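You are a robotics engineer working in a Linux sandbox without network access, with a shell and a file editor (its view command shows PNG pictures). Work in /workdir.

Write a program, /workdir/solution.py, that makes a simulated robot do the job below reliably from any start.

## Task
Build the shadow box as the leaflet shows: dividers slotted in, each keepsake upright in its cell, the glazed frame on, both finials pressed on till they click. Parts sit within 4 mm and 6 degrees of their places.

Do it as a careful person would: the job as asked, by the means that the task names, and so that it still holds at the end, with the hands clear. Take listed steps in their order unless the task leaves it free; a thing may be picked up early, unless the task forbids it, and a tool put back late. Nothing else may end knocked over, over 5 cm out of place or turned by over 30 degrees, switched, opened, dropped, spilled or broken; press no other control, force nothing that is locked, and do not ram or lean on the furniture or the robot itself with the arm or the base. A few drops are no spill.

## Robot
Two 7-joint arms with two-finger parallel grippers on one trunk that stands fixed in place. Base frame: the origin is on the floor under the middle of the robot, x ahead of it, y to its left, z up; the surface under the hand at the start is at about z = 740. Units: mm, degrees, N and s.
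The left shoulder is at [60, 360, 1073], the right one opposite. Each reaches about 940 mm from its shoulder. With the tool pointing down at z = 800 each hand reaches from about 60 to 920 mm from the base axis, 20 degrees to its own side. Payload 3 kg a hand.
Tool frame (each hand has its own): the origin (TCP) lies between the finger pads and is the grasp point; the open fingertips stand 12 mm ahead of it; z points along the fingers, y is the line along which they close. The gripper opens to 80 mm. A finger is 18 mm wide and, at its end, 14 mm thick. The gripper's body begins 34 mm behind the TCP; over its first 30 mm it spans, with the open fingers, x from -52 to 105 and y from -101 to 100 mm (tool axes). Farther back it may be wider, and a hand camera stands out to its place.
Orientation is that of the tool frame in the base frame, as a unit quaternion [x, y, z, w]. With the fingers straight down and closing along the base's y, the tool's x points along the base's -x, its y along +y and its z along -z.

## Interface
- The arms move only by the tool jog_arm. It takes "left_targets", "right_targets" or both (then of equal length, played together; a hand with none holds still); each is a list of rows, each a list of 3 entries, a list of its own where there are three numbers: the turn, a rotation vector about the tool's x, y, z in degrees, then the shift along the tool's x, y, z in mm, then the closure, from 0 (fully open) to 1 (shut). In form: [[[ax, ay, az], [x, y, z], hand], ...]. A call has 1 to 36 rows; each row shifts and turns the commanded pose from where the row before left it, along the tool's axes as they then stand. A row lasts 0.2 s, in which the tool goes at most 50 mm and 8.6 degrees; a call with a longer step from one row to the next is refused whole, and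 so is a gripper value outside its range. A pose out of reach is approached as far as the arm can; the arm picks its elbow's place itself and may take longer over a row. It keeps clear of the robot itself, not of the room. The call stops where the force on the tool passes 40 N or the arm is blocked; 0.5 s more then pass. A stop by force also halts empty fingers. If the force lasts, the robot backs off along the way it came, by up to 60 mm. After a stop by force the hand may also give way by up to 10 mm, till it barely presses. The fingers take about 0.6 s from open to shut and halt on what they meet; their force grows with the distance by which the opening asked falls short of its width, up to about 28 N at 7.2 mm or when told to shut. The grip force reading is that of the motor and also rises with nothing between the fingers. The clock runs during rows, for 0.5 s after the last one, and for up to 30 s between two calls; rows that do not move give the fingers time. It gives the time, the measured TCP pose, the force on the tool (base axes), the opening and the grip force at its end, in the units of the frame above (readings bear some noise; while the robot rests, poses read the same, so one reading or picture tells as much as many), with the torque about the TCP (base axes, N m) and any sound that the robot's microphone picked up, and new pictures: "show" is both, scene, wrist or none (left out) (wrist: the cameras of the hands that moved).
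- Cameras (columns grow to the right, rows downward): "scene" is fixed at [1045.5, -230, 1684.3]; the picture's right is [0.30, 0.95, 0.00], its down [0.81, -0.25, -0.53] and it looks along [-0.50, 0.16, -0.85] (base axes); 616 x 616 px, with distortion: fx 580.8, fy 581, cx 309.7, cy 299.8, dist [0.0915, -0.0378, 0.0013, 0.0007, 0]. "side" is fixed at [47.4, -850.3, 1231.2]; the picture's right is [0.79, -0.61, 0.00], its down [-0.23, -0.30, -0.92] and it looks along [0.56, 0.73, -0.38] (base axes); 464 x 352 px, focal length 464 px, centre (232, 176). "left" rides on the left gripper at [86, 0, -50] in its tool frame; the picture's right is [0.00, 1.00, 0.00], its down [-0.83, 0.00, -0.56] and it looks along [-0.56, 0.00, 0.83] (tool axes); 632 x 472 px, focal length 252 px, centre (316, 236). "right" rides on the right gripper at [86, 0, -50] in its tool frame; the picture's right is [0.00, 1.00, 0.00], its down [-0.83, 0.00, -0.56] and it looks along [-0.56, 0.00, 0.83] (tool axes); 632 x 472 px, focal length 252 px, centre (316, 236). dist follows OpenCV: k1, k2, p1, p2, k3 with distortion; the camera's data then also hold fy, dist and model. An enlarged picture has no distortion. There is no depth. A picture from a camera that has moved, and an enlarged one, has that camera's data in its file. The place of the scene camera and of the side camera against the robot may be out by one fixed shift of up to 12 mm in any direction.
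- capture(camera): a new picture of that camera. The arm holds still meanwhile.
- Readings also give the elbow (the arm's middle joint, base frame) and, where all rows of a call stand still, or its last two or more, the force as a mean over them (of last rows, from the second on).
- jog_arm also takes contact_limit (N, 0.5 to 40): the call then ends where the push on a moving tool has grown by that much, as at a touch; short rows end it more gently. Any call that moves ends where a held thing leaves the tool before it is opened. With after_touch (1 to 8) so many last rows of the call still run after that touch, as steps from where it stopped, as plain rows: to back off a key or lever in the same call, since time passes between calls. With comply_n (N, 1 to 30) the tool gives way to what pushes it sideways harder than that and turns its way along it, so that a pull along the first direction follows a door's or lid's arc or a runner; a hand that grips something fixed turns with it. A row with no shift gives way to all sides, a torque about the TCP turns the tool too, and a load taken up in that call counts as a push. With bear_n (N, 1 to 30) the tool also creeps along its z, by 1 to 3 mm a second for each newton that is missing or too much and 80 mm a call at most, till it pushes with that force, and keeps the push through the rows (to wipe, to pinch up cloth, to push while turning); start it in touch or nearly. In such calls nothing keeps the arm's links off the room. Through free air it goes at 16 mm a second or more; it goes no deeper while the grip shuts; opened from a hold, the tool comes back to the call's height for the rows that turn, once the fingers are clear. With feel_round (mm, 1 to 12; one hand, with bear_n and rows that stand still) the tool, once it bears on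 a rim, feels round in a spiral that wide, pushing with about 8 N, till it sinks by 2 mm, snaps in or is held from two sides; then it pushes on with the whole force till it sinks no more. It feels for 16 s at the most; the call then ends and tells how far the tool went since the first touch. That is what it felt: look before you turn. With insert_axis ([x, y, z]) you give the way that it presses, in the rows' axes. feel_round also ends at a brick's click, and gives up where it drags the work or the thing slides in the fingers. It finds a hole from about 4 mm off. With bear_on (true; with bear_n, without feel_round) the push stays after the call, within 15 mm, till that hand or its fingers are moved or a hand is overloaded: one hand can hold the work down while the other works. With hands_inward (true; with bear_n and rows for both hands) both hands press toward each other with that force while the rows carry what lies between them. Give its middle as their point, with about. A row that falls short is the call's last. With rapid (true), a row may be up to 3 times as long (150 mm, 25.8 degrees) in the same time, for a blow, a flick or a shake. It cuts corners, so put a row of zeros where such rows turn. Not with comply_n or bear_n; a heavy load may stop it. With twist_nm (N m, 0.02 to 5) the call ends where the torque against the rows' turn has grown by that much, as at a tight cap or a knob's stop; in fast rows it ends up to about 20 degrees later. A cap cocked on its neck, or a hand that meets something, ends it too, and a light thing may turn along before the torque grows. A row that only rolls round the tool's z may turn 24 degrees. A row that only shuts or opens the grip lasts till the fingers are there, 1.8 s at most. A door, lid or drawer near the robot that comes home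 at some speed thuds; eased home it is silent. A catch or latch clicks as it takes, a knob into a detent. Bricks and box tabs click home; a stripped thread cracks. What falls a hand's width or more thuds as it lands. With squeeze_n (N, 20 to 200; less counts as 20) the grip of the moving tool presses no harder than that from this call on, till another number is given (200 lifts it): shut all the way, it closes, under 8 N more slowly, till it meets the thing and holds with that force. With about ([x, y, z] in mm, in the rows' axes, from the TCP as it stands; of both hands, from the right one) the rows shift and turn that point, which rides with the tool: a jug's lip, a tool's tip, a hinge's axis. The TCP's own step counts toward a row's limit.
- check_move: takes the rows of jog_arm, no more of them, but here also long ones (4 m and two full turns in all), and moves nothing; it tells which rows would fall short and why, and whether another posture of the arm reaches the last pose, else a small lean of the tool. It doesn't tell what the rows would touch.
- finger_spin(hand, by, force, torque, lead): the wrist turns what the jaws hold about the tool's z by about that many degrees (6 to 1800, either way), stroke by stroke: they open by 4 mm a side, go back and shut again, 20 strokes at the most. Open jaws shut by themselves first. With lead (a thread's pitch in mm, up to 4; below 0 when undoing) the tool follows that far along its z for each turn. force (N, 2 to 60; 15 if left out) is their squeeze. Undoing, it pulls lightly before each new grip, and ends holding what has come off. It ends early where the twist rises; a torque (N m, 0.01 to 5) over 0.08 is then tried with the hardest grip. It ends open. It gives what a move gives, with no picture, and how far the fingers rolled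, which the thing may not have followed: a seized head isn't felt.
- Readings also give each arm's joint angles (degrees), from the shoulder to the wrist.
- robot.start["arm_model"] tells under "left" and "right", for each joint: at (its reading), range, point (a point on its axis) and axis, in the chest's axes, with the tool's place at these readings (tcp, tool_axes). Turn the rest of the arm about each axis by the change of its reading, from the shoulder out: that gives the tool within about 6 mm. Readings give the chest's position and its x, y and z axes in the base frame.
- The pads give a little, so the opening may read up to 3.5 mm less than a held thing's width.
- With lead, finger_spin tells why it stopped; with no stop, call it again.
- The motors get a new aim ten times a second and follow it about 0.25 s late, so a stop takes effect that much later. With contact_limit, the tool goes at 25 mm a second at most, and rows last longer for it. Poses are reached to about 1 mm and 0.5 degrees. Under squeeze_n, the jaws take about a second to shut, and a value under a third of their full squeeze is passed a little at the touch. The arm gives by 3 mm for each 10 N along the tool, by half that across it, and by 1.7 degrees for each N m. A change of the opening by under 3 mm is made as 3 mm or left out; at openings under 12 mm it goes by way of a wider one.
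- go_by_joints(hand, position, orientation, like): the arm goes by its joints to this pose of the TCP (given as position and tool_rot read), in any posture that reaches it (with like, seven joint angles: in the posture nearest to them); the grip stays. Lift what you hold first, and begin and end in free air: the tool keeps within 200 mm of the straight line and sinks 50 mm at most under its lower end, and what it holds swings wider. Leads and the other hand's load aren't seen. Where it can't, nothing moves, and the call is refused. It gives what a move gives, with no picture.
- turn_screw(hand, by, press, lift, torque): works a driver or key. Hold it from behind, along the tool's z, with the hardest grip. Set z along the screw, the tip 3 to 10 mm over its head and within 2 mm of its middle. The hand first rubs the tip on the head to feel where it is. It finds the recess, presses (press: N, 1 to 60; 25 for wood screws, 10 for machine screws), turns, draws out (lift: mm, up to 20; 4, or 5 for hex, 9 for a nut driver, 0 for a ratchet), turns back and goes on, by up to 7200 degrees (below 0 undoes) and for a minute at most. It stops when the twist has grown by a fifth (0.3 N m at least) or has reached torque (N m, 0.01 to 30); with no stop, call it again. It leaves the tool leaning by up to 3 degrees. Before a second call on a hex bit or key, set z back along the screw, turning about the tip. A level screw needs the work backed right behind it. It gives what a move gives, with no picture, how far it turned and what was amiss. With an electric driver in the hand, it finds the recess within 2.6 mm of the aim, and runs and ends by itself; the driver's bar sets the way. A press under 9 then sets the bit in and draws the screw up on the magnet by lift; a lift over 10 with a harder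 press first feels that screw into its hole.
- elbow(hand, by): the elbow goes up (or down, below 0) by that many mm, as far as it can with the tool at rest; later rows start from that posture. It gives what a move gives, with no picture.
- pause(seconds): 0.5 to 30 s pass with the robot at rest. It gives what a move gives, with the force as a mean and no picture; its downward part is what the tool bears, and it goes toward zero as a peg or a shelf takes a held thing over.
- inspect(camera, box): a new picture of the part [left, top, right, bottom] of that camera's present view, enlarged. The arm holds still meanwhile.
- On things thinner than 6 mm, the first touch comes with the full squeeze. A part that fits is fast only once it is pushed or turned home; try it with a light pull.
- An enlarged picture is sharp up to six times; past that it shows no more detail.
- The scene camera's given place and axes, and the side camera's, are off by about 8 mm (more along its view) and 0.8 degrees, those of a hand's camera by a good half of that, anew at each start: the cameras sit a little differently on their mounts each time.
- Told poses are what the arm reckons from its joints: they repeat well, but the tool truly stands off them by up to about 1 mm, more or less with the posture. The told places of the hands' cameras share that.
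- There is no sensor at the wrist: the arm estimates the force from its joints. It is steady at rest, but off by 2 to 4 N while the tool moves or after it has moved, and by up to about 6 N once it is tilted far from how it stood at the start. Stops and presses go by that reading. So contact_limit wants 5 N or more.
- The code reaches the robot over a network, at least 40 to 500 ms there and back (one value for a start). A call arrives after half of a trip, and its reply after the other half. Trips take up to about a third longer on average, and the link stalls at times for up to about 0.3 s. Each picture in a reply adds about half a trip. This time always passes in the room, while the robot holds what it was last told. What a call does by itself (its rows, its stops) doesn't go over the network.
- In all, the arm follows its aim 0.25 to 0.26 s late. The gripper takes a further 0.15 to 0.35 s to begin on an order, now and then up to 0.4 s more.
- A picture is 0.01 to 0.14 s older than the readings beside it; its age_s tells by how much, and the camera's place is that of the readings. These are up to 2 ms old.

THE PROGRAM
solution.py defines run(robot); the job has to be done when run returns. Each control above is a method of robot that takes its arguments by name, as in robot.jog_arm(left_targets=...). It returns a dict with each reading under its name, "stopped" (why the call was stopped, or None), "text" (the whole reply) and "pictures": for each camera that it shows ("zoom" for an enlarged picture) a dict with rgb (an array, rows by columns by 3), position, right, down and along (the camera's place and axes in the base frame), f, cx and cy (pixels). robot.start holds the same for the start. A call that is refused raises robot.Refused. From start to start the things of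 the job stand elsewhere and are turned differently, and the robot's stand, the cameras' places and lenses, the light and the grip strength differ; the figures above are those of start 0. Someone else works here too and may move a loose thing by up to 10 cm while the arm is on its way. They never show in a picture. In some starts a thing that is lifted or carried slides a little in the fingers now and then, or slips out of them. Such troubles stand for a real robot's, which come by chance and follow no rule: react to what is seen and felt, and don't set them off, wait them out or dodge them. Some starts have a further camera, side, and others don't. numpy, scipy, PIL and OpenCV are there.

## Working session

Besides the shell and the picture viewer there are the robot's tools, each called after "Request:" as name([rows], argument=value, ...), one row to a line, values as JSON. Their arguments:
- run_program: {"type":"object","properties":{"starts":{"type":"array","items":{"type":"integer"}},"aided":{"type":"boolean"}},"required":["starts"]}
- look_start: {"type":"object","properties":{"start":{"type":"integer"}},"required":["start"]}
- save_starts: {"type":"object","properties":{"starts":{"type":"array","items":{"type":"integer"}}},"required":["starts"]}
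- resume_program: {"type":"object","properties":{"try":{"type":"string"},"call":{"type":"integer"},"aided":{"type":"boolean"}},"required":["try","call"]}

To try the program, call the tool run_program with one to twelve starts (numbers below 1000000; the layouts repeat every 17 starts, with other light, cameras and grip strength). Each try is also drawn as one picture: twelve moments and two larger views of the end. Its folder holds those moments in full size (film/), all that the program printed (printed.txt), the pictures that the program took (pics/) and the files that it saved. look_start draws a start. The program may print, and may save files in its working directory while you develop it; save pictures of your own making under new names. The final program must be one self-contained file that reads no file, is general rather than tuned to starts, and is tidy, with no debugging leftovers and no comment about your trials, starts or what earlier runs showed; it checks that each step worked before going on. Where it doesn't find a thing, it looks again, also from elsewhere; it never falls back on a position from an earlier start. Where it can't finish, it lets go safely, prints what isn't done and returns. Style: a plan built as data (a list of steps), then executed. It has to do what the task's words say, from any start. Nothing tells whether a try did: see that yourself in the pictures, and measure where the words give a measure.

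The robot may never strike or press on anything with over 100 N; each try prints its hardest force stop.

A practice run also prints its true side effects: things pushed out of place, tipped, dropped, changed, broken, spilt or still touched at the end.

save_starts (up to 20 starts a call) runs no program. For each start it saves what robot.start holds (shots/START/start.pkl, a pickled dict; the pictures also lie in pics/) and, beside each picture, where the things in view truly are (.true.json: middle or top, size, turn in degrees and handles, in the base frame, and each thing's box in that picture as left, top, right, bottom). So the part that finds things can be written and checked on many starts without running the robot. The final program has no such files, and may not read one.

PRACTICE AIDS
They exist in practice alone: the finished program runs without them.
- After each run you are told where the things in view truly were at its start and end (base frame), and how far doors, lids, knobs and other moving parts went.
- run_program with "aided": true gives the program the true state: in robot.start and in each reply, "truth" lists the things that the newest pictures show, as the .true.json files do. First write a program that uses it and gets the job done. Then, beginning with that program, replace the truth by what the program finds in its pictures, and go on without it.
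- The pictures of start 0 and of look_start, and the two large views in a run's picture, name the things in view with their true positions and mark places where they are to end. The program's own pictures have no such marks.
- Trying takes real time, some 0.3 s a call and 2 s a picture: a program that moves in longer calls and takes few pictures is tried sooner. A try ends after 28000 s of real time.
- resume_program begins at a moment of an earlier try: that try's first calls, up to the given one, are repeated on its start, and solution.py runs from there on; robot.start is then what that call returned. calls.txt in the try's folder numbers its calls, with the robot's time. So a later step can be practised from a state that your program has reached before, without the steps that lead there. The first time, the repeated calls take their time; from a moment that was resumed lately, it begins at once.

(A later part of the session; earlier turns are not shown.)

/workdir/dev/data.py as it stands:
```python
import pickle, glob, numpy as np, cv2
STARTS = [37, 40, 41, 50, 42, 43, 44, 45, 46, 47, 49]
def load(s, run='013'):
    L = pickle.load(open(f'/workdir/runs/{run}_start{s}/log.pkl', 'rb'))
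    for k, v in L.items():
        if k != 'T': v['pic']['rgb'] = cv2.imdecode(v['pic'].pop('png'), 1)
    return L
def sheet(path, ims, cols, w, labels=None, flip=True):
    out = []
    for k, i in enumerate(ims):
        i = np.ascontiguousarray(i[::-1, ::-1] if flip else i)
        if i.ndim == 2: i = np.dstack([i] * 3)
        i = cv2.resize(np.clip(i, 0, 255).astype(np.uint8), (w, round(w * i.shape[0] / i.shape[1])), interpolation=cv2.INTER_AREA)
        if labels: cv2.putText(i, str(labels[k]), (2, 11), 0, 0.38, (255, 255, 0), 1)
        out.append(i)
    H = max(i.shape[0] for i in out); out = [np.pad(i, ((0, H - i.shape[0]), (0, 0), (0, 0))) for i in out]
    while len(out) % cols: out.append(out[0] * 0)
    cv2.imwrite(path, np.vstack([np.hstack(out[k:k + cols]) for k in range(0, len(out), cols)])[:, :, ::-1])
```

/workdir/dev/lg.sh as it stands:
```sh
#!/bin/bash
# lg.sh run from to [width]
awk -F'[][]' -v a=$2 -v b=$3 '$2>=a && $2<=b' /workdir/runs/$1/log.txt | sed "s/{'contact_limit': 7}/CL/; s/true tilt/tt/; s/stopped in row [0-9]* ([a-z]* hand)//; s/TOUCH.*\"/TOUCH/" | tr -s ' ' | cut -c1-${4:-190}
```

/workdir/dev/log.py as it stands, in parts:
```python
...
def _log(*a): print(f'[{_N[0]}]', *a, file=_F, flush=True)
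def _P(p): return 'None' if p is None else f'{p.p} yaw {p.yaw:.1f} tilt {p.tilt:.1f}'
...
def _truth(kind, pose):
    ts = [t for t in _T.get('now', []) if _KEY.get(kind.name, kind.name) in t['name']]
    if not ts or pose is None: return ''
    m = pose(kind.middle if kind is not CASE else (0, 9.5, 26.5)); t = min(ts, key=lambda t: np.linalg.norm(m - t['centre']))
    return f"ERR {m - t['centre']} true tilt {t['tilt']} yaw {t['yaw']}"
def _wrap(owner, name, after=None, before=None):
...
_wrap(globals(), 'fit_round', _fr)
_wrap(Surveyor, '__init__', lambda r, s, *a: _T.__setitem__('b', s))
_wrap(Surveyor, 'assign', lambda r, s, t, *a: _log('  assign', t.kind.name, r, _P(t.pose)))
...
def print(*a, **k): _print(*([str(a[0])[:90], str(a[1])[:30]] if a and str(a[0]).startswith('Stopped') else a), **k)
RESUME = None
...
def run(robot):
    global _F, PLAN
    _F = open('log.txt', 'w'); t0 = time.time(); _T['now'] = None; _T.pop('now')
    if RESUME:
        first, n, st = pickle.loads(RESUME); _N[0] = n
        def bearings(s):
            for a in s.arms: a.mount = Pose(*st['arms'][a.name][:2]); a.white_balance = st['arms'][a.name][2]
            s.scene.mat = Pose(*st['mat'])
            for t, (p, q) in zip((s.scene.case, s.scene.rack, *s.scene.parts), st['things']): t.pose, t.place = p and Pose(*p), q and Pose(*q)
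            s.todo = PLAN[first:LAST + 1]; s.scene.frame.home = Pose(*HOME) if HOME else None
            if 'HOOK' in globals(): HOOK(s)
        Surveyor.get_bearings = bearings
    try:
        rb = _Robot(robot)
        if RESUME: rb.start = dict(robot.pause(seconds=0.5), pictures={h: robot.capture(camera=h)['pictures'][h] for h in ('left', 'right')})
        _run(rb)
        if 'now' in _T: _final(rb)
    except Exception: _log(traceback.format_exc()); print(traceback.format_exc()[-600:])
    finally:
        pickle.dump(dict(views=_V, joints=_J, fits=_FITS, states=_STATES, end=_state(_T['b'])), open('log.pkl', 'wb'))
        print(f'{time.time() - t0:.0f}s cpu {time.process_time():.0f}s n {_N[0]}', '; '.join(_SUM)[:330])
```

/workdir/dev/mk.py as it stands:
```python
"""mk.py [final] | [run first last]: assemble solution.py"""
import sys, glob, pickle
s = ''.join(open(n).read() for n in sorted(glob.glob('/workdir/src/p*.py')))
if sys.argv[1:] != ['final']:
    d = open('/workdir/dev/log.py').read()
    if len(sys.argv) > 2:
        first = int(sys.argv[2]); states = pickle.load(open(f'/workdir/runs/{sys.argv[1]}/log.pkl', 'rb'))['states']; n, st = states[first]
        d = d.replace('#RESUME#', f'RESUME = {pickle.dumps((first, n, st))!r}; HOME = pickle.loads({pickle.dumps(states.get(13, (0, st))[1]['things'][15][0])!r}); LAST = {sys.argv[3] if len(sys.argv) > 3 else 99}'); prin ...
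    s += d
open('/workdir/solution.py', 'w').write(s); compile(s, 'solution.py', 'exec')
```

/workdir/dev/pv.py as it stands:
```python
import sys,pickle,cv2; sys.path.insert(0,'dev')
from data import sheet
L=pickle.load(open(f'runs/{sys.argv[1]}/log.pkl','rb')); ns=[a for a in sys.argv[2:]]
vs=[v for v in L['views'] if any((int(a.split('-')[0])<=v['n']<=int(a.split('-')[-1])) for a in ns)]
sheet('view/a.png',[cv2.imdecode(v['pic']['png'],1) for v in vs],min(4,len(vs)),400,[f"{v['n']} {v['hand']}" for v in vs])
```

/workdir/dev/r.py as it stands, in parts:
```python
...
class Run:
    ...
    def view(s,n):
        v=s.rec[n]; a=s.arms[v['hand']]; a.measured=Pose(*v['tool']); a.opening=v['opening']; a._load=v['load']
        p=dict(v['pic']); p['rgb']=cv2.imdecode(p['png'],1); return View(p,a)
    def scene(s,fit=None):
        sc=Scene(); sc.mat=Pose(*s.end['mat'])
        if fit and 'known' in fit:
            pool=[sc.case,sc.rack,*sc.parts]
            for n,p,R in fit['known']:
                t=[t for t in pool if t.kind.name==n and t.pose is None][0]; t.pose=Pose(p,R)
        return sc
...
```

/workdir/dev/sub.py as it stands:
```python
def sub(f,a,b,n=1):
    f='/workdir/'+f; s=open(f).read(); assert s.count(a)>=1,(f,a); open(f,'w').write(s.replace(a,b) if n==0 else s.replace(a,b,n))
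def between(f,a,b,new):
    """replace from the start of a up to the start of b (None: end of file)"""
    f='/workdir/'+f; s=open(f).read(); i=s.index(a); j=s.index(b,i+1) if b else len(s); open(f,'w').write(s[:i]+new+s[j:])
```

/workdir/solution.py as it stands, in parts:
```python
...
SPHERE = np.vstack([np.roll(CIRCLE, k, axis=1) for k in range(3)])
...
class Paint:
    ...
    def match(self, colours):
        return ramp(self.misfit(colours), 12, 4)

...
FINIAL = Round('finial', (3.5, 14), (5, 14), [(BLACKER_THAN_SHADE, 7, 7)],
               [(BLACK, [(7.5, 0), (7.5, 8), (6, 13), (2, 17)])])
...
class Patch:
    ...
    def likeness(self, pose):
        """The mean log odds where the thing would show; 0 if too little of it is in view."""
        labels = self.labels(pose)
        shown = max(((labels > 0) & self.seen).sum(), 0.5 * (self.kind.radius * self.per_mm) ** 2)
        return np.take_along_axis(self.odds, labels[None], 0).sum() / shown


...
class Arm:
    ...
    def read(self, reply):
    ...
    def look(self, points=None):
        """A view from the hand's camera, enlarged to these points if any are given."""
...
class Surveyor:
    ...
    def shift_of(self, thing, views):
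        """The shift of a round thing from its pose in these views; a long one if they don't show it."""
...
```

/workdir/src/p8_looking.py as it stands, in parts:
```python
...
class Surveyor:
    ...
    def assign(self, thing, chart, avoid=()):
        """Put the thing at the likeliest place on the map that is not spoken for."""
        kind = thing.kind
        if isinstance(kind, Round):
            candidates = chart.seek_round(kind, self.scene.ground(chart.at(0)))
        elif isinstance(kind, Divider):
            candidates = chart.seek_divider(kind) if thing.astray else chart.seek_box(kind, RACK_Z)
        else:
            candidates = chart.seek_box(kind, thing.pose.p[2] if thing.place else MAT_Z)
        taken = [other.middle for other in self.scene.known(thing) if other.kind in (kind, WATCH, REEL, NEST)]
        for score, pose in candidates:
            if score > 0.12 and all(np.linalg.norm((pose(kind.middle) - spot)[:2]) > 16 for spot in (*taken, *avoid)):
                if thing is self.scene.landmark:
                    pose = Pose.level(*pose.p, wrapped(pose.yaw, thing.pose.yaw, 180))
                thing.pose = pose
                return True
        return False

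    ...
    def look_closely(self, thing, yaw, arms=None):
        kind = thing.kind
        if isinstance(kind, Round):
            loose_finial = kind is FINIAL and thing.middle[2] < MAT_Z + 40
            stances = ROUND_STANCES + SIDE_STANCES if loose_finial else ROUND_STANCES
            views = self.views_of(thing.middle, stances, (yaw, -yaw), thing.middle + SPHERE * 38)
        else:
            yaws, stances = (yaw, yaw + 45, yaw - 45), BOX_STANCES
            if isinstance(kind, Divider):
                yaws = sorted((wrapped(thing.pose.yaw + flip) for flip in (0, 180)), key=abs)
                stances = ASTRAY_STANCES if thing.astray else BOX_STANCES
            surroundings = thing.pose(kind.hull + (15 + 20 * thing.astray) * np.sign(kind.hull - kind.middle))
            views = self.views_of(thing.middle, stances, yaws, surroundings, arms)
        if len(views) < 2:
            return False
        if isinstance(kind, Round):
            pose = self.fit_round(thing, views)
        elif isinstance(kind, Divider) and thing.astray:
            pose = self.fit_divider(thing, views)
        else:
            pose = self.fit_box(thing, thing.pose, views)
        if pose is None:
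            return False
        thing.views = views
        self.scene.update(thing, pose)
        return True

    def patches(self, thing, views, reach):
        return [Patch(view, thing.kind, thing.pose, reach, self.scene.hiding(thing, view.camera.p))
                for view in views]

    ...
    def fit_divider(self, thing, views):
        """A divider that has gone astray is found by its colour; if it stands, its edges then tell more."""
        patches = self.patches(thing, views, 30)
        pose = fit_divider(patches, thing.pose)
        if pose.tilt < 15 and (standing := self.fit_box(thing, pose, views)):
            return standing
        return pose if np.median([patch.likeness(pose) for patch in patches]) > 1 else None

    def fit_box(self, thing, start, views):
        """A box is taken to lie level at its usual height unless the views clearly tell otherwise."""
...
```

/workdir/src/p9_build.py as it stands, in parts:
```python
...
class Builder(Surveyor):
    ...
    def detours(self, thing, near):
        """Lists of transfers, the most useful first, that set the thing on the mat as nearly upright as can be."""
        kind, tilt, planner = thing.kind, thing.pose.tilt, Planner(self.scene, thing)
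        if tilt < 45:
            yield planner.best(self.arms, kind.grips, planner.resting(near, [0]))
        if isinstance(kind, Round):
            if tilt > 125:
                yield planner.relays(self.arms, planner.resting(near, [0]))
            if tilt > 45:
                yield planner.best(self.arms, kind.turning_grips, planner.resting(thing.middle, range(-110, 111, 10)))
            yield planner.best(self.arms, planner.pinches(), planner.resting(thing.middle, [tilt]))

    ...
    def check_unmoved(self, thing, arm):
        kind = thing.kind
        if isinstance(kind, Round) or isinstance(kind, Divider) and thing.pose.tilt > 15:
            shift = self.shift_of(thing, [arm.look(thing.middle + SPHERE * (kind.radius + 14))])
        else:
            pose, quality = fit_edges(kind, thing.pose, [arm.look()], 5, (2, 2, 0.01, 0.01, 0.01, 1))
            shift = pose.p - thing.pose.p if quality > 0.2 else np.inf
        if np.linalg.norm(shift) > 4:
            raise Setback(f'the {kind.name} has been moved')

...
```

View /workdir/view/a.png

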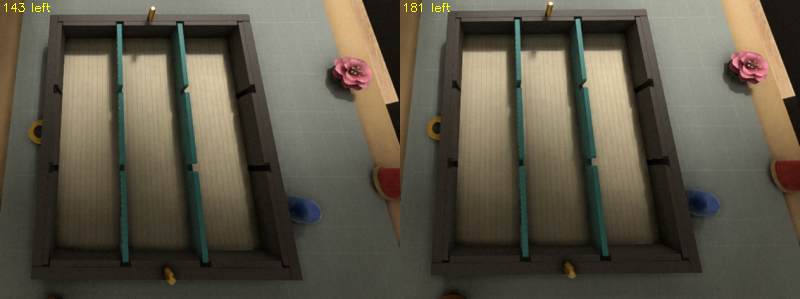

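```bash
cd /workdir; cat > /tmp/e2.py <<'EOF'
exec(open('/workdir/dev/sub.py').read())
P8,P9='src/p8_looking.py','src/p9_build.py'
sub(P8,"for patch in patches]) > 1 else None","for patch in patches]) > 0.6 else None")
sub(P8,'''        elif isinstance(kind, Divider) and thing.astray:
            pose = self.fit_divider(thing, views)
''','''        elif isinstance(kind, Divider):
            pose = not thing.astray and self.fit_box(thing, thing.pose, views) or self.fit_divider(thing, views)
''')
L='dev/log.py'
sub(L,"_wrap(Surveyor, '__init__',","""def _fd(r, patches, pose):
    kind = patches[0].kind
    _log('    divider', kind.name, [p.view.n for p in patches], 'shift', r(kind.middle) - pose(kind.middle), _P(r), 'like', np.array([p.likeness(r) for p in patches]), _truth(kind, r))
_wrap(globals(), 'fit_divider', _fd)
_wrap(Builder, 'take_over', lambda r, s, t, tr: _log('  handed', [(a.name, a.elbow, a.joints) for a in s.arms]), lambda s, t, tr: _SUM.append(f'{_N[0]}:relay'))
_wrap(Surveyor, '__init__',""")
sub(L,"""        first, n, st = pickle.loads(RESUME); _N[0] = n
""","""        _, first, LAST, n, st, HOME = min(pickle.loads(RESUME), key=lambda r: np.abs(r[0] - np.r_[robot.start['time_s'], robot.start['left_position'], robot.start['right_position']][:len(r[0])]).sum()); _N[0] = n
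""")
open('/workdir/dev/mk.py','w').write('''"""mk.py [final] | [run:first:last[:call] ...]: assemble solution.py"""
import sys, glob, pickle, re
import numpy as np
s = ''.join(open(n).read() for n in sorted(glob.glob('/workdir/src/p*.py')))
if sys.argv[1:] != ['final']:
    d = open('/workdir/dev/log.py').read(); R = []
    for spec in sys.argv[1:]:
        run, first, last, *call = spec.split(':'); first, last = int(first), int(last)
        states = pickle.load(open(f'/workdir/runs/{run}/log.pkl', 'rb'))['states']; n, st = states[first]; n = int(call[0]) if call else n
        line = [l for l in open(f'/workdir/runs/{run}/calls.txt') if re.match(rf'\\s*{n}\\b', l)][0]; print(run, 'resume at call', n, '|', line.strip()[:70])
        R.append((np.array([float(re.findall(r'\\d+\\.\\d+', line)[0])]), first, last, n, st, states.get(13, (0, st))[1]['things'][15][0]))
    if R: d = d.replace('#RESUME#', f'RESUME = {pickle.dumps(R)!r}')
    s += d
open('/workdir/solution.py', 'w').write(s); compile(s, 'solution.py', 'exec')
''')
EOF
python /tmp/e2.py; sed -n '86,88p' runs/035_start164/calls.txt | cut -c1-150;  dev/lg.sh 035_start159 478 484 120;  dev/lg.sh 035_start161 660 682 150 | grep -v -E 'edges|align|elbow'
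python dev/mk.py 035_start164:0:1:86 035_start154:2:3:215 035_start167:2:3:203 035_start159:8:8:481 035_start161:14:15
```

```text
86 156.9 s jog_arm
87 157.8 s jog_arm
88 158.7 s jog_arm
[479] picked w 31.1 short [-0. 0. 0.3]
[480] elbow {'hand': 'right', 'by': 250} [-127.0, -153.2, 1242.1] [-34.9, -132.0, 1287.1] ['right hand out of reach, app
[481] jog right {} [357.3, -89.1, 833.1] F [0.2, -0.6, -1.2] w 0.0 [': the held thing left the tool; the commanded pose 
[481] SETBACK : the held thing left the tool; the commanded pose is now the measured one
[667] jog right CL [726.2, -52.5, 798.8] F [4.1, 0.0, -0.6] w 15.7 []
[674] examined glazed frame [634.4 -51. 782. ] yaw -90.7 tilt 0.0 ERR [-0.6 -1. -0.2] tt 0 yaw 89.0
[674] misplacement [0.9 0. ]
[679] examined glazed frame [634.6 -51.1 782. ] yaw -90.7 tilt 0.0 ERR [-0.4 -1.1 -0.2] tt 0 yaw 89.0
[679] shift_of ink bottle [-0.5 -0.1]
[679] shift_of watch face [1.1 0.3]
[679] shift_of cotton reel [ 1. -0.7]
[679] shift_of thimble [0.8 0.6]
[679] shift_of rose [ 1.9 -0.7]
[679] shift_of toadstool [1. 0.4]
[679] shift_of nest [ 1.6 -0.5]
[679] shift_of china knob [1.3 0.9]
[679] shift_of cog [0.7 0.1]
[679] STEP 14 press on the finial at (103, 0)
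035_start164 resume at call 86 | 86 156.9 s jog_arm
035_start154 resume at call 215 | 215 394.8 s jog_arm
035_start167 resume at call 203 | 203 332.6 s jog_arm
035_start159 resume at call 481 | 481 920.9 s jog_arm
035_start161 resume at call 679 | 679 1213.1 s inspect
```

```bash
cd /workdir; python dev/mk.py 035_start164:0:1:86 035_start154:2:3:215 035_start167:2:3:203 035_start159:8:8:481 035_start161:14:15 >/dev/null; cat >> solution.py <<'EOF'
def HOOK(s):
    step = s.todo[0]; goal = (s.scene.case.pose @ step.place).p
    min([p for p in s.scene.parts if p.kind is step.kind and not p.place], key=lambda p: np.linalg.norm(p.middle - goal)).astray = step.kind is not FINIAL
EOF
python -c "compile(open('/workdir/solution.py').read(),'s','exec')"; ls runs | tail -3
```

```text
036_start169
037_start169
038_start169
```

Request:
resume_program(try="035_start164", call=86, aided=true)

```text
start 164: the program ran to its end; ended at 953 s after 447 calls; force stops 0; side effects: none; picture: runs/039_start164/film.png
truly, at the start (base frame, mm): shadow box case middle [550.0, -50.0, 774.0], turned -90.0 degrees; long teal divider middle [544.0, 220.0, 766.0], turned -90.0 degrees; short yellow divider middle [612.0, 220.0, 766.0], turned -90.0 degrees; long teal divider middle [578.0, 220.0, 766.0], turned -90.0 degrees; short yellow divider middle [646.0, 220.0, 766.0], turned -90.0 degrees; red cotton reel middle [325.0, -267.0, 757.0], turned 97.0 degrees; white watch face middle [361.0, 153.0, 753.0], turned -153.0 degrees; tiny green ink bottle middle [391.0, -1.0, 760.0], turned -13.0 degrees; orange toadstool middle [521.0, 353.0, 761.0], turned -159.0 degrees; pink cast rose middle [343.0, -53.0, 757.0], turned -156.0 degrees; blue thimble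 middle [387.0, 284.0, 759.0], turned -58.0 degrees; gold cog middle [447.0, 169.0, 754.0], turned 52.0 degrees; purple china knob middle [337.0, 47.0, 759.0], turned 90.0 degrees; small brown nest middle [437.0, 336.0, 760.0], turned 109.0 degrees; glazed gold frame middle [560.0, -325.0, 754.0], turned -90.0 degrees; black finial middle [372.0, -147.0, 756.0], turned 91.0 degrees
truly, at the end (base frame, mm): shadow box case middle [550.0, -50.0, 774.0], turned -90.0 degrees; long teal divider middle [544.0, 220.0, 766.0], turned -90.0 degrees; short yellow divider middle [612.0, 220.0, 766.0], turned -90.0 degrees; long teal divider middle [585.0, 53.0, 784.0], turned -90.0 degrees; short yellow divider middle [646.0, 220.0, 766.0], turned -90.0 degrees; red cotton reel middle [325.0, -267.0, 757.0], turned 97.0 degrees; white watch face middle [361.0, 153.0, 753.0], turned -153.0 degrees; tiny green ink bottle middle [391.0, -1.0, 760.0], turned -13.0 degrees; orange toadstool middle [521.0, 353.0, 761.0], turned -159.0 degrees; pink cast rose middle [343.0, -53.0, 757.0], turned -156.0 degrees; blue thimble middle [387.0, 284.0, 759.0], turned -58.0 degrees; gold cog middle [447.0, 169.0, 754.0], turned 52.0 degrees; purple china knob middle [337.0, 47.0, 759.0], turned 90.0 degrees; small brown nest middle [437.0, 336.0, 760.0], turned 109.0 degrees; glazed gold frame middle [560.0, -325.0, 754.0], turned -90.0 degrees; black finial middle [372.0, -147.0, 756.0], turned 91.0 degrees
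Stopped: the long divider has been moved. Not done: slot in the long divider at (0
547s cpu 68s n 530 FINAL ; 117:relay; 128:long divider has been moved; 154:relay; 165:long divider has been moved; 191:relay; 202:long divider has been moved; 228:relay; 239:long divider has been moved; 265:relay; 275:long divider has been moved; 301:relay; 309:long divider has been moved; 335:relay; 346:long divider has been moved; 372:relay; 382
```

```bash
cd /workdir; dev/lg.sh 039_start164 86 130 200 | grep -v -E 'edges|align|elbow'; python dev/pv.py 039_start164 96-128
```

```text
[86] STEP 0 slot in the long divider at (0, 29)
[93] divider long divider [89, 91, 93] shift [ 8.5 -165. 35.2] [574.2 52.4 801.3] yaw 91.6 tilt 88.2 like [0.4 0.7 0.3] ERR [ 2.7 -0.1 17.7] tt 90 yaw -90.0
[98] assign long divider True [573.7 95.2 750. ] yaw 93.0 tilt 90.0
[105] divider long divider [101, 103, 105] shift [ -1.5 -43.3 34.1] [572.2 52.4 784.4] yaw 91.0 tilt 91.1 like [1.7 2.2 1.8] ERR [ 0.7 -0.4 0.1] tt 90 yaw -90.0
[105] examined long divider [572.2 52.4 784.4] yaw 91.0 tilt 91.1 ERR [ 0.7 -0.4 0.1] tt 90 yaw -90.0
[105] misplacement [107.8 33.2]
[117] transfer left cost 5.4 open 25.5 drop 0 grip [-56. 0. 25.] pick [511.9 56. 968.1] [ 0. -45. 0. -90.] put [568.8 6.2 779. ] [ -0. -0. 0. -89.5]
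[117] transfer right cost 0.0 open 41.0 drop 0 grip [74. -6. 13.5] pick [587.1 -21.3 790.7] [-0.5 1.1 0. 91. ] put [515.8 -74. 955.8] [ 0. -135. 0. 90.]
[128] shift_of long divider UNSEEN
[128] SETBACK the long divider has been moved
```

View /workdir/view/a.png

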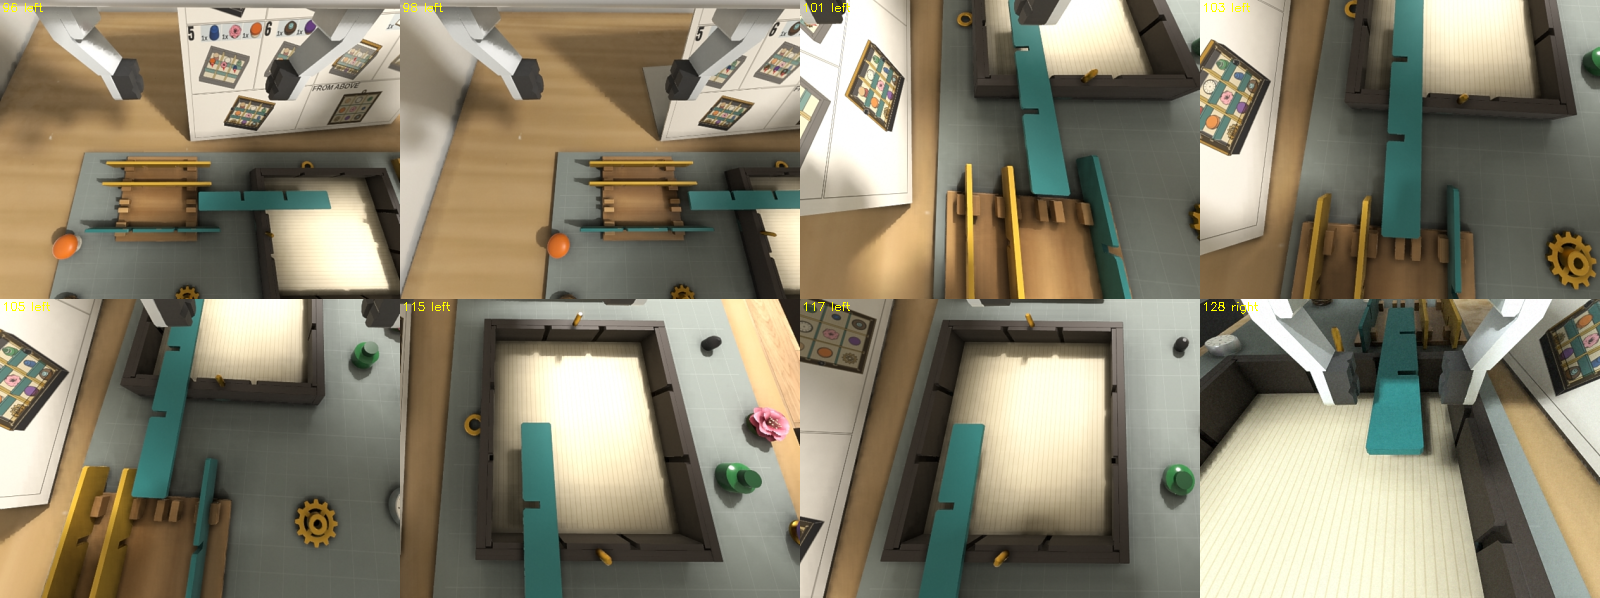

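```bash
cd /workdir; cat > /tmp/e2.py <<'EOF'
exec(open('/workdir/dev/sub.py').read())
P9='src/p9_build.py'
sub(P9,'''        if isinstance(kind, Round) or isinstance(kind, Divider) and thing.pose.tilt > 15:
            shift = self.shift_of(thing, [arm.look(thing.middle + SPHERE * (kind.radius + 14))])
        else:
''','''        if isinstance(kind, Round):
            shift = self.shift_of(thing, [arm.look(thing.middle + SPHERE * 34)])
        elif thing.pose.tilt > 15:
            return
        else:
''')
EOF
python /tmp/e2.py; cat > dev/hook_astray.py <<'EOF'
def HOOK(s):
    step = s.todo[0]; goal = (s.scene.case.pose @ step.place).p
    min([p for p in s.scene.parts if p.kind is step.kind and not p.place], key=lambda p: np.linalg.norm(p.middle - goal)).astray = step.kind is not FINIAL
ATTEMPTS = 5
EOF
python dev/mk.py 035_start164:0:0:86 035_start154:2:2:215 035_start167:2:2:203 035_start159:8:8:481 035_start161:14:15 >/dev/null; cat dev/hook_astray.py >> solution.py
```

```text
(no output)
```

Request:
resume_program(try="035_start164", call=86, aided=true)

```text
start 164: the program ran to its end; ended at 257 s after 55 calls; force stops 0; side effects: none; picture: runs/040_start164/film.png
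truly, at the start (base frame, mm): shadow box case middle [550.0, -50.0, 774.0], turned -90.0 degrees; long teal divider middle [544.0, 220.0, 766.0], turned -90.0 degrees; short yellow divider middle [612.0, 220.0, 766.0], turned -90.0 degrees; long teal divider middle [578.0, 220.0, 766.0], turned -90.0 degrees; short yellow divider middle [646.0, 220.0, 766.0], turned -90.0 degrees; red cotton reel middle [325.0, -267.0, 757.0], turned 97.0 degrees; white watch face middle [361.0, 153.0, 753.0], turned -153.0 degrees; tiny green ink bottle middle [391.0, -1.0, 760.0], turned -13.0 degrees; orange toadstool middle [521.0, 353.0, 761.0], turned -159.0 degrees; pink cast rose middle [343.0, -53.0, 757.0], turned -156.0 degrees; blue thimble middle [387.0, 284.0, 759.0], turned -58.0 degrees; gold cog middle [447.0, 169.0, 754.0], turned 52.0 degrees; purple china knob middle [337.0, 47.0, 759.0], turned 90.0 degrees; small brown nest middle [437.0, 336.0, 760.0], turned 109.0 degrees; glazed gold frame middle [560.0, -325.0, 754.0], turned -90.0 degrees; black finial middle [372.0, -147.0, 756.0], turned 91.0 degrees
truly, at the end (base frame, mm): shadow box case middle [550.0, -50.0, 774.0], turned -90.0 degrees; long teal divider middle [544.0, 220.0, 766.0], turned -90.0 degrees; short yellow divider middle [612.0, 220.0, 766.0], turned -90.0 degrees; long teal divider middle [569.0, -50.0, 767.0], turned -90.0 degrees; short yellow divider middle [646.0, 220.0, 766.0], turned -90.0 degrees; red cotton reel middle [325.0, -267.0, 757.0], turned 97.0 degrees; white watch face middle [361.0, 153.0, 753.0], turned -153.0 degrees; tiny green ink bottle middle [391.0, -1.0, 760.0], turned -13.0 degrees; orange toadstool middle [521.0, 353.0, 761.0], turned -159.0 degrees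; pink cast rose middle [343.0, -53.0, 757.0], turned -156.0 degrees; blue thimble middle [387.0, 284.0, 759.0], turned -58.0 degrees; gold cog middle [447.0, 169.0, 754.0], turned 52.0 degrees; purple china knob middle [337.0, 47.0, 759.0], turned 90.0 degrees; small brown nest middle [437.0, 336.0, 760.0], turned 109.0 degrees; glazed gold frame middle [560.0, -325.0, 754.0], turned -90.0 degrees; black finial middle [372.0, -147.0, 756.0], turned 91.0 degrees
88s cpu 29s n 138 FINAL long d[57.5  0.  -0.5]t0
```

```bash
cd /workdir; dev/lg.sh 040_start164 117 140 220 | grep -v -E 'edges'; python dev/pv.py 040_start164 128-140
```

```text
[125] assign long divider True [569.2 -50.1 753. ] yaw 90.0 tilt 0.0
[132] divider long divider [128, 130, 132] shift [-0. -1. 0.7] [569.1 -51.2 753.7] yaw 90.7 tilt 0.4 like [0.9 0.3 0.9] ERR [ 0.2 -1.1 0.2] tt 0 yaw -90.0
[132] examined long divider [569.1 -51.2 753.7] yaw 90.7 tilt 0.4 ERR [ 0.2 -1.1 0.2] tt 0 yaw -90.0
[132] misplacement [1.5 0.9]
[138] FINAL long divider [-0.5 0. -0.5] 0
[138] FINAL long divider [57.5 0. -0.5] 0
[138] FINAL short divider [ 71.5 303. -1.5] 0
[138] FINAL short divider [ 71.5 237. -1.5] 0
[138] FINAL ink bottle [-207.5 115. -6.5] 0
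[138] FINAL watch face [-237.5 203. -6.5] 0
[138] FINAL cotton reel [-273.5 -283. -9.5] 25
[138] FINAL thimble [-153.5 400. -6. ] 0
[138] FINAL rose [-197.5 -3. -5.8] 0
[138] FINAL toadstool [-19.5 337. -6. ] 0
[138] FINAL nest [-45.5 452. -6. ] 0
[138] FINAL china knob [-145.5 97. -6.5] 0
[138] FINAL cog [-35.5 153. -6. ] 0
[138] FINAL glazed frame [ 19.5 -275. -33.8] 0
[138] FINAL finial [-168.5 6. -47. ] 0
[138] FINAL finial [-168.5 -200. -47. ] 0
```

View /workdir/runs/040_start164/film.png

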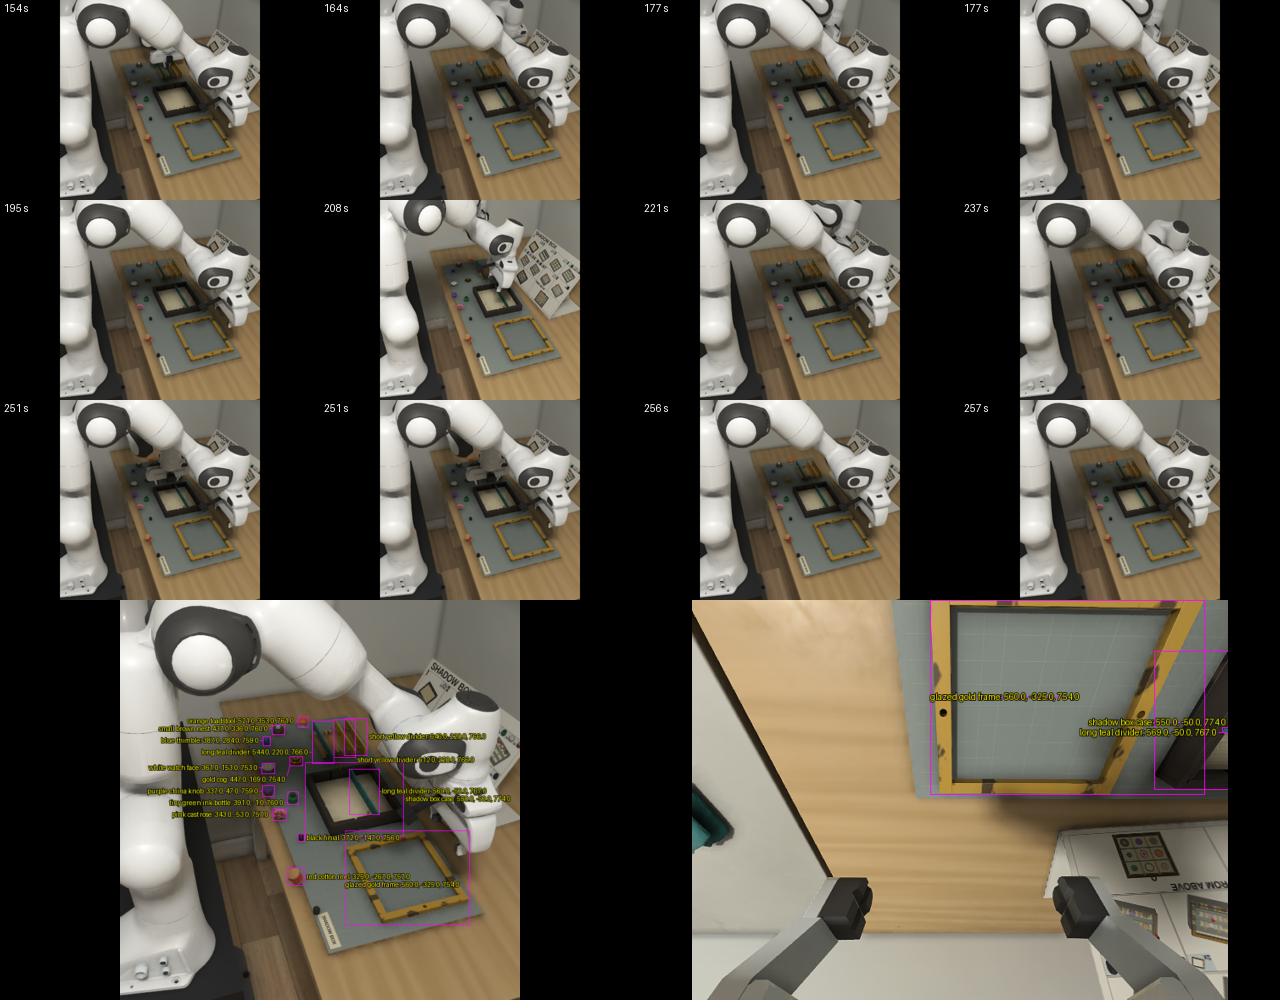

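```bash
cd /workdir; dev/lg.sh 040_start164 0 125 170 | grep -v -E 'edges' | head -14; sed -n '82,92p' runs/040_start164/calls.txt; echo; sed -n '82,92p' runs/039_start164/calls.txt; echo;  sed -n '82,92p' runs/035_start164/calls.txt; dev/lg.sh 035_start164 80 88 220
```

```text
[86] STEP 0 slot in the long divider at (0, 29)
[93] divider long divider [89, 91, 93] shift [ 5632. 8002.5 -95090.3] [ 6211.2 8220.6 -94337.3] yaw 99.9 tilt 0.8 like [-0. -0. -0.] ERR [ 5667.2 8000.4 -95089.8] tt 0 ya
[98] assign long divider False [579.2 217.9 753. ] yaw 90.0 tilt 0.0
[98] assign long divider False [579.2 217.9 753. ] yaw 90.0 tilt 0.0
[125] assign long divider True [569.2 -50.1 753. ] yaw 90.0 tilt 0.0
82 148.7 s capture
83 151.2 s jog_arm
84 152.9 s jog_arm
85 154.2 s jog_arm
86 158.0 s jog_arm
87 159.2 s pause
88 159.4 s capture
89 159.8 s capture
90 160.2 s check_move
91 164.3 s jog_arm
92 164.5 s inspect

82 148.7 s capture
83 151.2 s jog_arm
84 152.9 s jog_arm
85 154.2 s jog_arm
86 156.9 s jog_arm
87 158.1 s pause
88 158.3 s capture
89 158.7 s capture
90 159.0 s check_move
91 162.7 s jog_arm
92 163.0 s inspect

82 148.7 s capture
83 151.2 s jog_arm
84 152.9 s jog_arm
85 154.2 s jog_arm
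86 156.9 s jog_arm
87 157.8 s jog_arm
88 158.7 s jog_arm
89 158.9 s check_move
90 163.7 s jog_arm
91 164.0 s inspect
92 166.7 s jog_arm
[81] align [-0.1 0.8 0.6] [-0.0, 0.0, 0.0, -0.32] aim [0. 0. 0.]
[82] edges long divider [82] shift [-0.2 0.1 -0. ] -0.19 tilt 0.0 q 0.79 ERR [-0.4 -0.3 0.5] tt 0 yaw -90.0
[83] jog left CL [577.7, 219.6, 778.8] F [1.0, -1.0, 1.6] w 18.2 []
[85] picked w 3.6 short [-0.1 0. -0.4]
[86] jog left {} [568.0, -15.4, 834.5] F [2.5, 0.7, -0.8] w 0.0 [': the held thing left the tool; the commanded pose is now the measured one']
[86] SETBACK : the held thing left the tool; the commanded pose is now the measured one
```

```bash
cd /workdir; python dev/mk.py 035_start164:0:0:88 035_start154:2:2:217 035_start167:2:2:205 035_start159:8:8:483 035_start161:14:15 >/dev/null; cat dev/hook_astray.py >> solution.py
```

```text
(no output)
```

Request:
resume_program(try="035_start154", call=217, aided=true)

```text
start 154: the program ran to its end; ended at 1137 s after 313 calls; force stops 0; side effects: none; picture: runs/041_start154/film.png
truly, at the start (base frame, mm): shadow box case middle [599.0, 0.0, 774.0], turned -90.0 degrees; long teal divider middle [594.0, 270.0, 766.0], turned -90.0 degrees; short yellow divider middle [662.0, 270.0, 766.0], turned -90.0 degrees; long teal divider middle [628.0, 270.0, 766.0], turned -90.0 degrees; short yellow divider middle [696.0, 270.0, 766.0], turned -90.0 degrees; red cotton reel middle [440.0, -70.0, 760.0], turned -90.0 degrees; white watch face middle [478.0, 160.0, 753.0], turned -177.0 degrees; tiny green ink bottle middle [465.0, 394.0, 760.0], turned -85.0 degrees; orange toadstool middle [467.0, 349.0, 761.0], turned -180.0 degrees; pink cast rose middle [450.0, -300.0, 757.0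], turned -153.0 degrees; blue thimble middle [389.0, 28.0, 759.0], turned -169.0 degrees; gold cog middle [378.0, -136.0, 752.0], turned -122.0 degrees; purple china knob middle [404.0, -210.0, 759.0], turned -6.0 degrees; small brown nest middle [402.0, 116.0, 760.0], turned 145.0 degrees; glazed gold frame middle [610.0, -275.0, 754.0], turned -90.0 degrees; black finial middle [453.0, 17.0, 756.0], turned -131.0 degrees
truly, at the end (base frame, mm): shadow box case middle [601.0, 0.0, 774.0], turned -89.0 degrees; long teal divider middle [563.0, -1.0, 767.0], turned -89.0 degrees; short yellow divider middle [593.0, -33.0, 767.0], turned 1.0 degrees; long teal divider middle [621.0, 0.0, 767.0], turned -89.0 degrees; short yellow divider middle [591.0, -43.0, 784.0], turned -179.0 degrees; red cotton reel middle [440.0, -70.0, 760.0], turned -90.0 degrees; white watch face middle [478.0, 160.0, 753.0], turned -177.0 degrees; pink cast rose middle [450.0, -300.0, 757.0], turned -153.0 degrees; blue thimble middle [389.0, 28.0, 759.0], turned -169.0 degrees; gold cog middle [378.0, -136.0, 752.0], turned -122.0 degrees; purple china knob middle [404.0, -210.0, 759.0], turned -6.0 degrees; small brown nest middle [402.0, 116.0, 760.0], turned 145.0 degrees; glazed gold frame middle [610.0, -275.0, 754.0], turned -90.0 degrees; black finial middle [453.0, 17.0, 756.0], turned -131.0 degrees; black finial middle [403.0, -52.0, 756.0], turned 52.0 degrees; divider rack middle [648.0, 270.0, 755.0], turned -89.0 degrees
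Stopped: the fingers met something on their way to the short divider. Not done: slot in the short divider at (
909s cpu 30s n 527 FINAL ink bo? toadst?; 236:relay; 274:short divider would not go down; 335:short divider would not go down; 390:short divider would not go down; 423:relay; 446:fingers met something on their way to sh; 487:relay; 503:fingers met something on their way to sh; 522:fingers met something on their way to sh
```

```bash
cd /workdir; dev/lg.sh 041_start154 217 340 200 | grep -v -E 'edges'
```

```text
[217] STEP 2 slot in the short divider at (33, 0)
[224] divider short divider [220, 222, 224] shift [ 0.4 -46.2 -1.3] [674.5 225. 765.7] yaw 104.2 tilt 92.4 like [1.9 2. 1.8] ERR [ 0.4 -0.4 0.2] tt 90 yaw -76.0
[224] examined short divider [674.5 225. 765.7] yaw 104.2 tilt 92.4 ERR [ 0.4 -0.4 0.2] tt 90 yaw -76.0
[224] misplacement [375.8 18.4]
[229] check left hand would fall short: row 9 (row 9: the arm is stretched; short by 31.0 mm and 17.0 degrees; another posture of the arm reaches the last pose)
[236] transfer right cost 2.9 open 25.5 drop 0 grip [-56. 0. 25.] pick [511.9 -56. 968.1] [ -0. -45. 0. 90.] put [535.5 -32.4 779. ] [ 0. 0. -0. 0.2]
[236] transfer left cost 0.0 open 41.0 drop 0 grip [74. -6. 13.5] pick [643. 293.3 771.2] [ 0.6 -2.3 0. -75.8] put [524.2 74. 964.2] [ 0. 45. -0. -90.]
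[241] align [-0. -0.1 -0.2] [-0.25, 0.01, 0.0, 0.01] aim [0. 0. 0.]
[242] jog left CL [643.2, 293.3, 771.1] F [1.1, 0.4, 1.4] w 40.9 []
[244] picked w 26.2 short [-0.2 0.1 0. ]
[246] align [ 0.2 -0.1 -0.2] [0.0, -0.13, 0.0, 0.0] aim [0. 0. 0.]
[249] elbow {'hand': 'right', 'by': 250} [16.2, -306.0, 1392.0] [36.1, -328.8, 1397.0] ['right hand out of reach, approached as far as the arm can: row 1']
[251] align [-0.3 -0.3 -0.1] [-0.0, -0.08, 0.0, 0.0] aim [0. 0. 0.]
[252] jog right CL [511.3, -55.9, 968.3] F [0.3, 1.9, -0.9] w 25.5 []
[255] handed [('left', array([ 329.1, 294.9, 1247.1]), [6.0, 44.4, 26.1, 63.9, 4.4, 114.4, -57.8]), ('right', array([ 140., -312., 1386.]), [7.9, 2.2, 26.4, 138.6, -90.9, 24.3, 26.1])]
[255] picked w 3.5 short [0. 0. 0.5]
[264] align [-0.2 -0.1 0.2] [0.11, 0.23, -0.0, 0.14] aim [0. 0. 0.]
[265] jog right {'contact_limit': 12} [535.7, -32.4, 806.5] F [0.0, -0.5, 0.1] w 3.5 []
[266] jog right {'contact_limit': 12} [535.3, -32.4, 805.3] F [-0.1, 0.2, 2.9] w 3.5 []
[267] jog right {'contact_limit': 12} [535.4, -32.0, 805.4] F [-0.2, 0.6, 1.4] w 3.5 [": TOUCH]
[268] jog right CL [535.7, -32.0, 805.6] F [-0.9, 0.2, 1.2] w 3.5 [": TOUCH]
[269] jog right {'contact_limit': 12} [535.5, -33.8, 805.7] F [0.8, 1.8, 2.7] w 3.5 []
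[270] jog right {'contact_limit': 12} [536.1, -32.5, 805.2] F [-0.7, -0.4, 9.3] w 3.5 []
[271] jog right CL [536.0, -32.7, 805.4] F [0.1, -0.4, 2.5] w 3.5 [": TOUCH]
[272] jog right {'contact_limit': 12} [536.7, -31.7, 805.2] F [-3.9, -1.6, 5.5] w 3.5 []
[273] jog right {'contact_limit': 12} [536.6, -32.2, 805.3] F [-0.6, -0.1, 1.9] w 3.5 [": TOUCH]
[274] jog right CL [536.5, -32.0, 805.3] F [-0.9, -0.2, 1.4] w 3.5 [": TOUCH]
[274] SETBACK the short divider would not go down
[278] align [-0.1 -0.1 -0.2] [0.0, -0.11, 0.0, 0.04] aim [0. 0. 0.]
[279] jog right {'contact_limit': 12} [536.9, -32.8, 806.2] F [0.1, 0.6, 0.8] w 3.5 []
[280] jog right {'contact_limit': 12} [535.4, -31.9, 805.1] F [-1.7, 0.2, 6.0] w 3.5 []
[281] jog right {'contact_limit': 12} [535.7, -31.9, 805.2] F [0.1, -1.0, 3.0] w 3.5 [": TOUCH]
[282] jog right CL [535.7, -32.0, 805.3] F [1.0, -0.2, 1.8] w 3.5 [": TOUCH]
[283] jog right {'contact_limit': 12} [535.2, -34.0, 805.3] F [-0.1, 1.1, 2.3] w 3.5 []
[284] jog right {'contact_limit': 12} [536.0, -32.4, 805.0] F [-1.9, 0.3, 9.0] w 3.5 []
[285] jog right CL [535.8, -32.4, 805.2] F [-2.0, -0.3, 1.9] w 3.5 [": TOUCH]
[286] jog right {'contact_limit': 12} [536.9, -31.8, 805.2] F [-3.7, -2.1, 4.5] w 3.5 []
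[287] jog right {'contact_limit': 12} [535.5, -32.2, 805.1] F [-0.7, -0.1, 9.4] w 3.5 []
[288] jog right CL [535.2, -32.6, 805.4] F [-0.1, -0.2, 1.8] w 3.5 [": TOUCH]
[296] examined case [592.3 0.6 748. ] yaw -89.7 tilt 0.0 ERR [ 0.8 -0.4 0.5] tt 0 yaw -90.0
[303] divider short divider [299, 301, 303] shift [ 1.5 -0.3 0.3] [592.7 -32.8 780.1] yaw 0.4 tilt 0.7 like [1.2 0.5 1.2] ERR [ 0.7 -0.6 -0.4] tt 0 yaw -180.0
[303] examined short divider [592.8 -32.9 778.9] yaw 0.3 tilt 0.9 ERR [ 0.9 -0.8 -1.6] tt 0 yaw -180.0
[303] misplacement [ 0.7 25.7]
[309] transfer right cost 0.1 open 18.5 drop 0 grip [ 0. 0. 25.] pick [593. -32.6 803.9] [-0.7 0.5 0. 0.3] put [592.5 -32.4 779. ] [ 0. 0. -0. 0.3]
[314] align [0.2 0.5 0. ] [0.13, 0.21, 0.0, -0.23] aim [0. 0. 0.]
[316] jog right CL [592.4, -32.1, 804.1] F [-0.9, 0.4, 0.0] w 18.5 []
[318] picked w 3.5 short [ 0.5 -0. 0.2]
[325] align [ 0.8 -0.4 0.7] [-0.0, 0.34, 0.0, 0.07] aim [0. 0. 0.]
[326] jog right {'contact_limit': 12} [592.5, -32.2, 806.1] F [-0.6, -1.0, 1.2] w 3.5 []
[327] jog right {'contact_limit': 12} [592.2, -32.4, 804.5] F [-1.0, 0.3, 1.4] w 3.5 []
[328] jog right {'contact_limit': 12} [592.5, -31.7, 803.9] F [-0.2, -0.1, 1.3] w 3.5 [": TOUCH]
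[329] jog right CL [592.4, -31.8, 803.9] F [-0.7, -0.6, 1.7] w 3.5 [": TOUCH]
[330] jog right {'contact_limit': 12} [591.2, -33.8, 803.9] F [0.2, 0.9, 4.2] w 3.5 []
[331] jog right {'contact_limit': 12} [592.0, -32.3, 803.8] F [-1.4, -0.3, 10.1] w 3.5 []
[332] jog right CL [592.1, -32.7, 804.0] F [0.3, -0.3, 1.7] w 3.5 [": TOUCH]
[333] jog right {'contact_limit': 12} [593.1, -31.5, 803.8] F [-2.2, -0.4, 4.7] w 3.5 []
[334] jog right {'contact_limit': 12} [592.0, -32.0, 803.7] F [-2.0, -1.2, 9.8] w 3.5 []
[335] jog right CL [592.3, -32.0, 803.9] F [0.2, -0.7, 3.0] w 3.5 [": TOUCH]
[335] SETBACK the short divider would not go down
```

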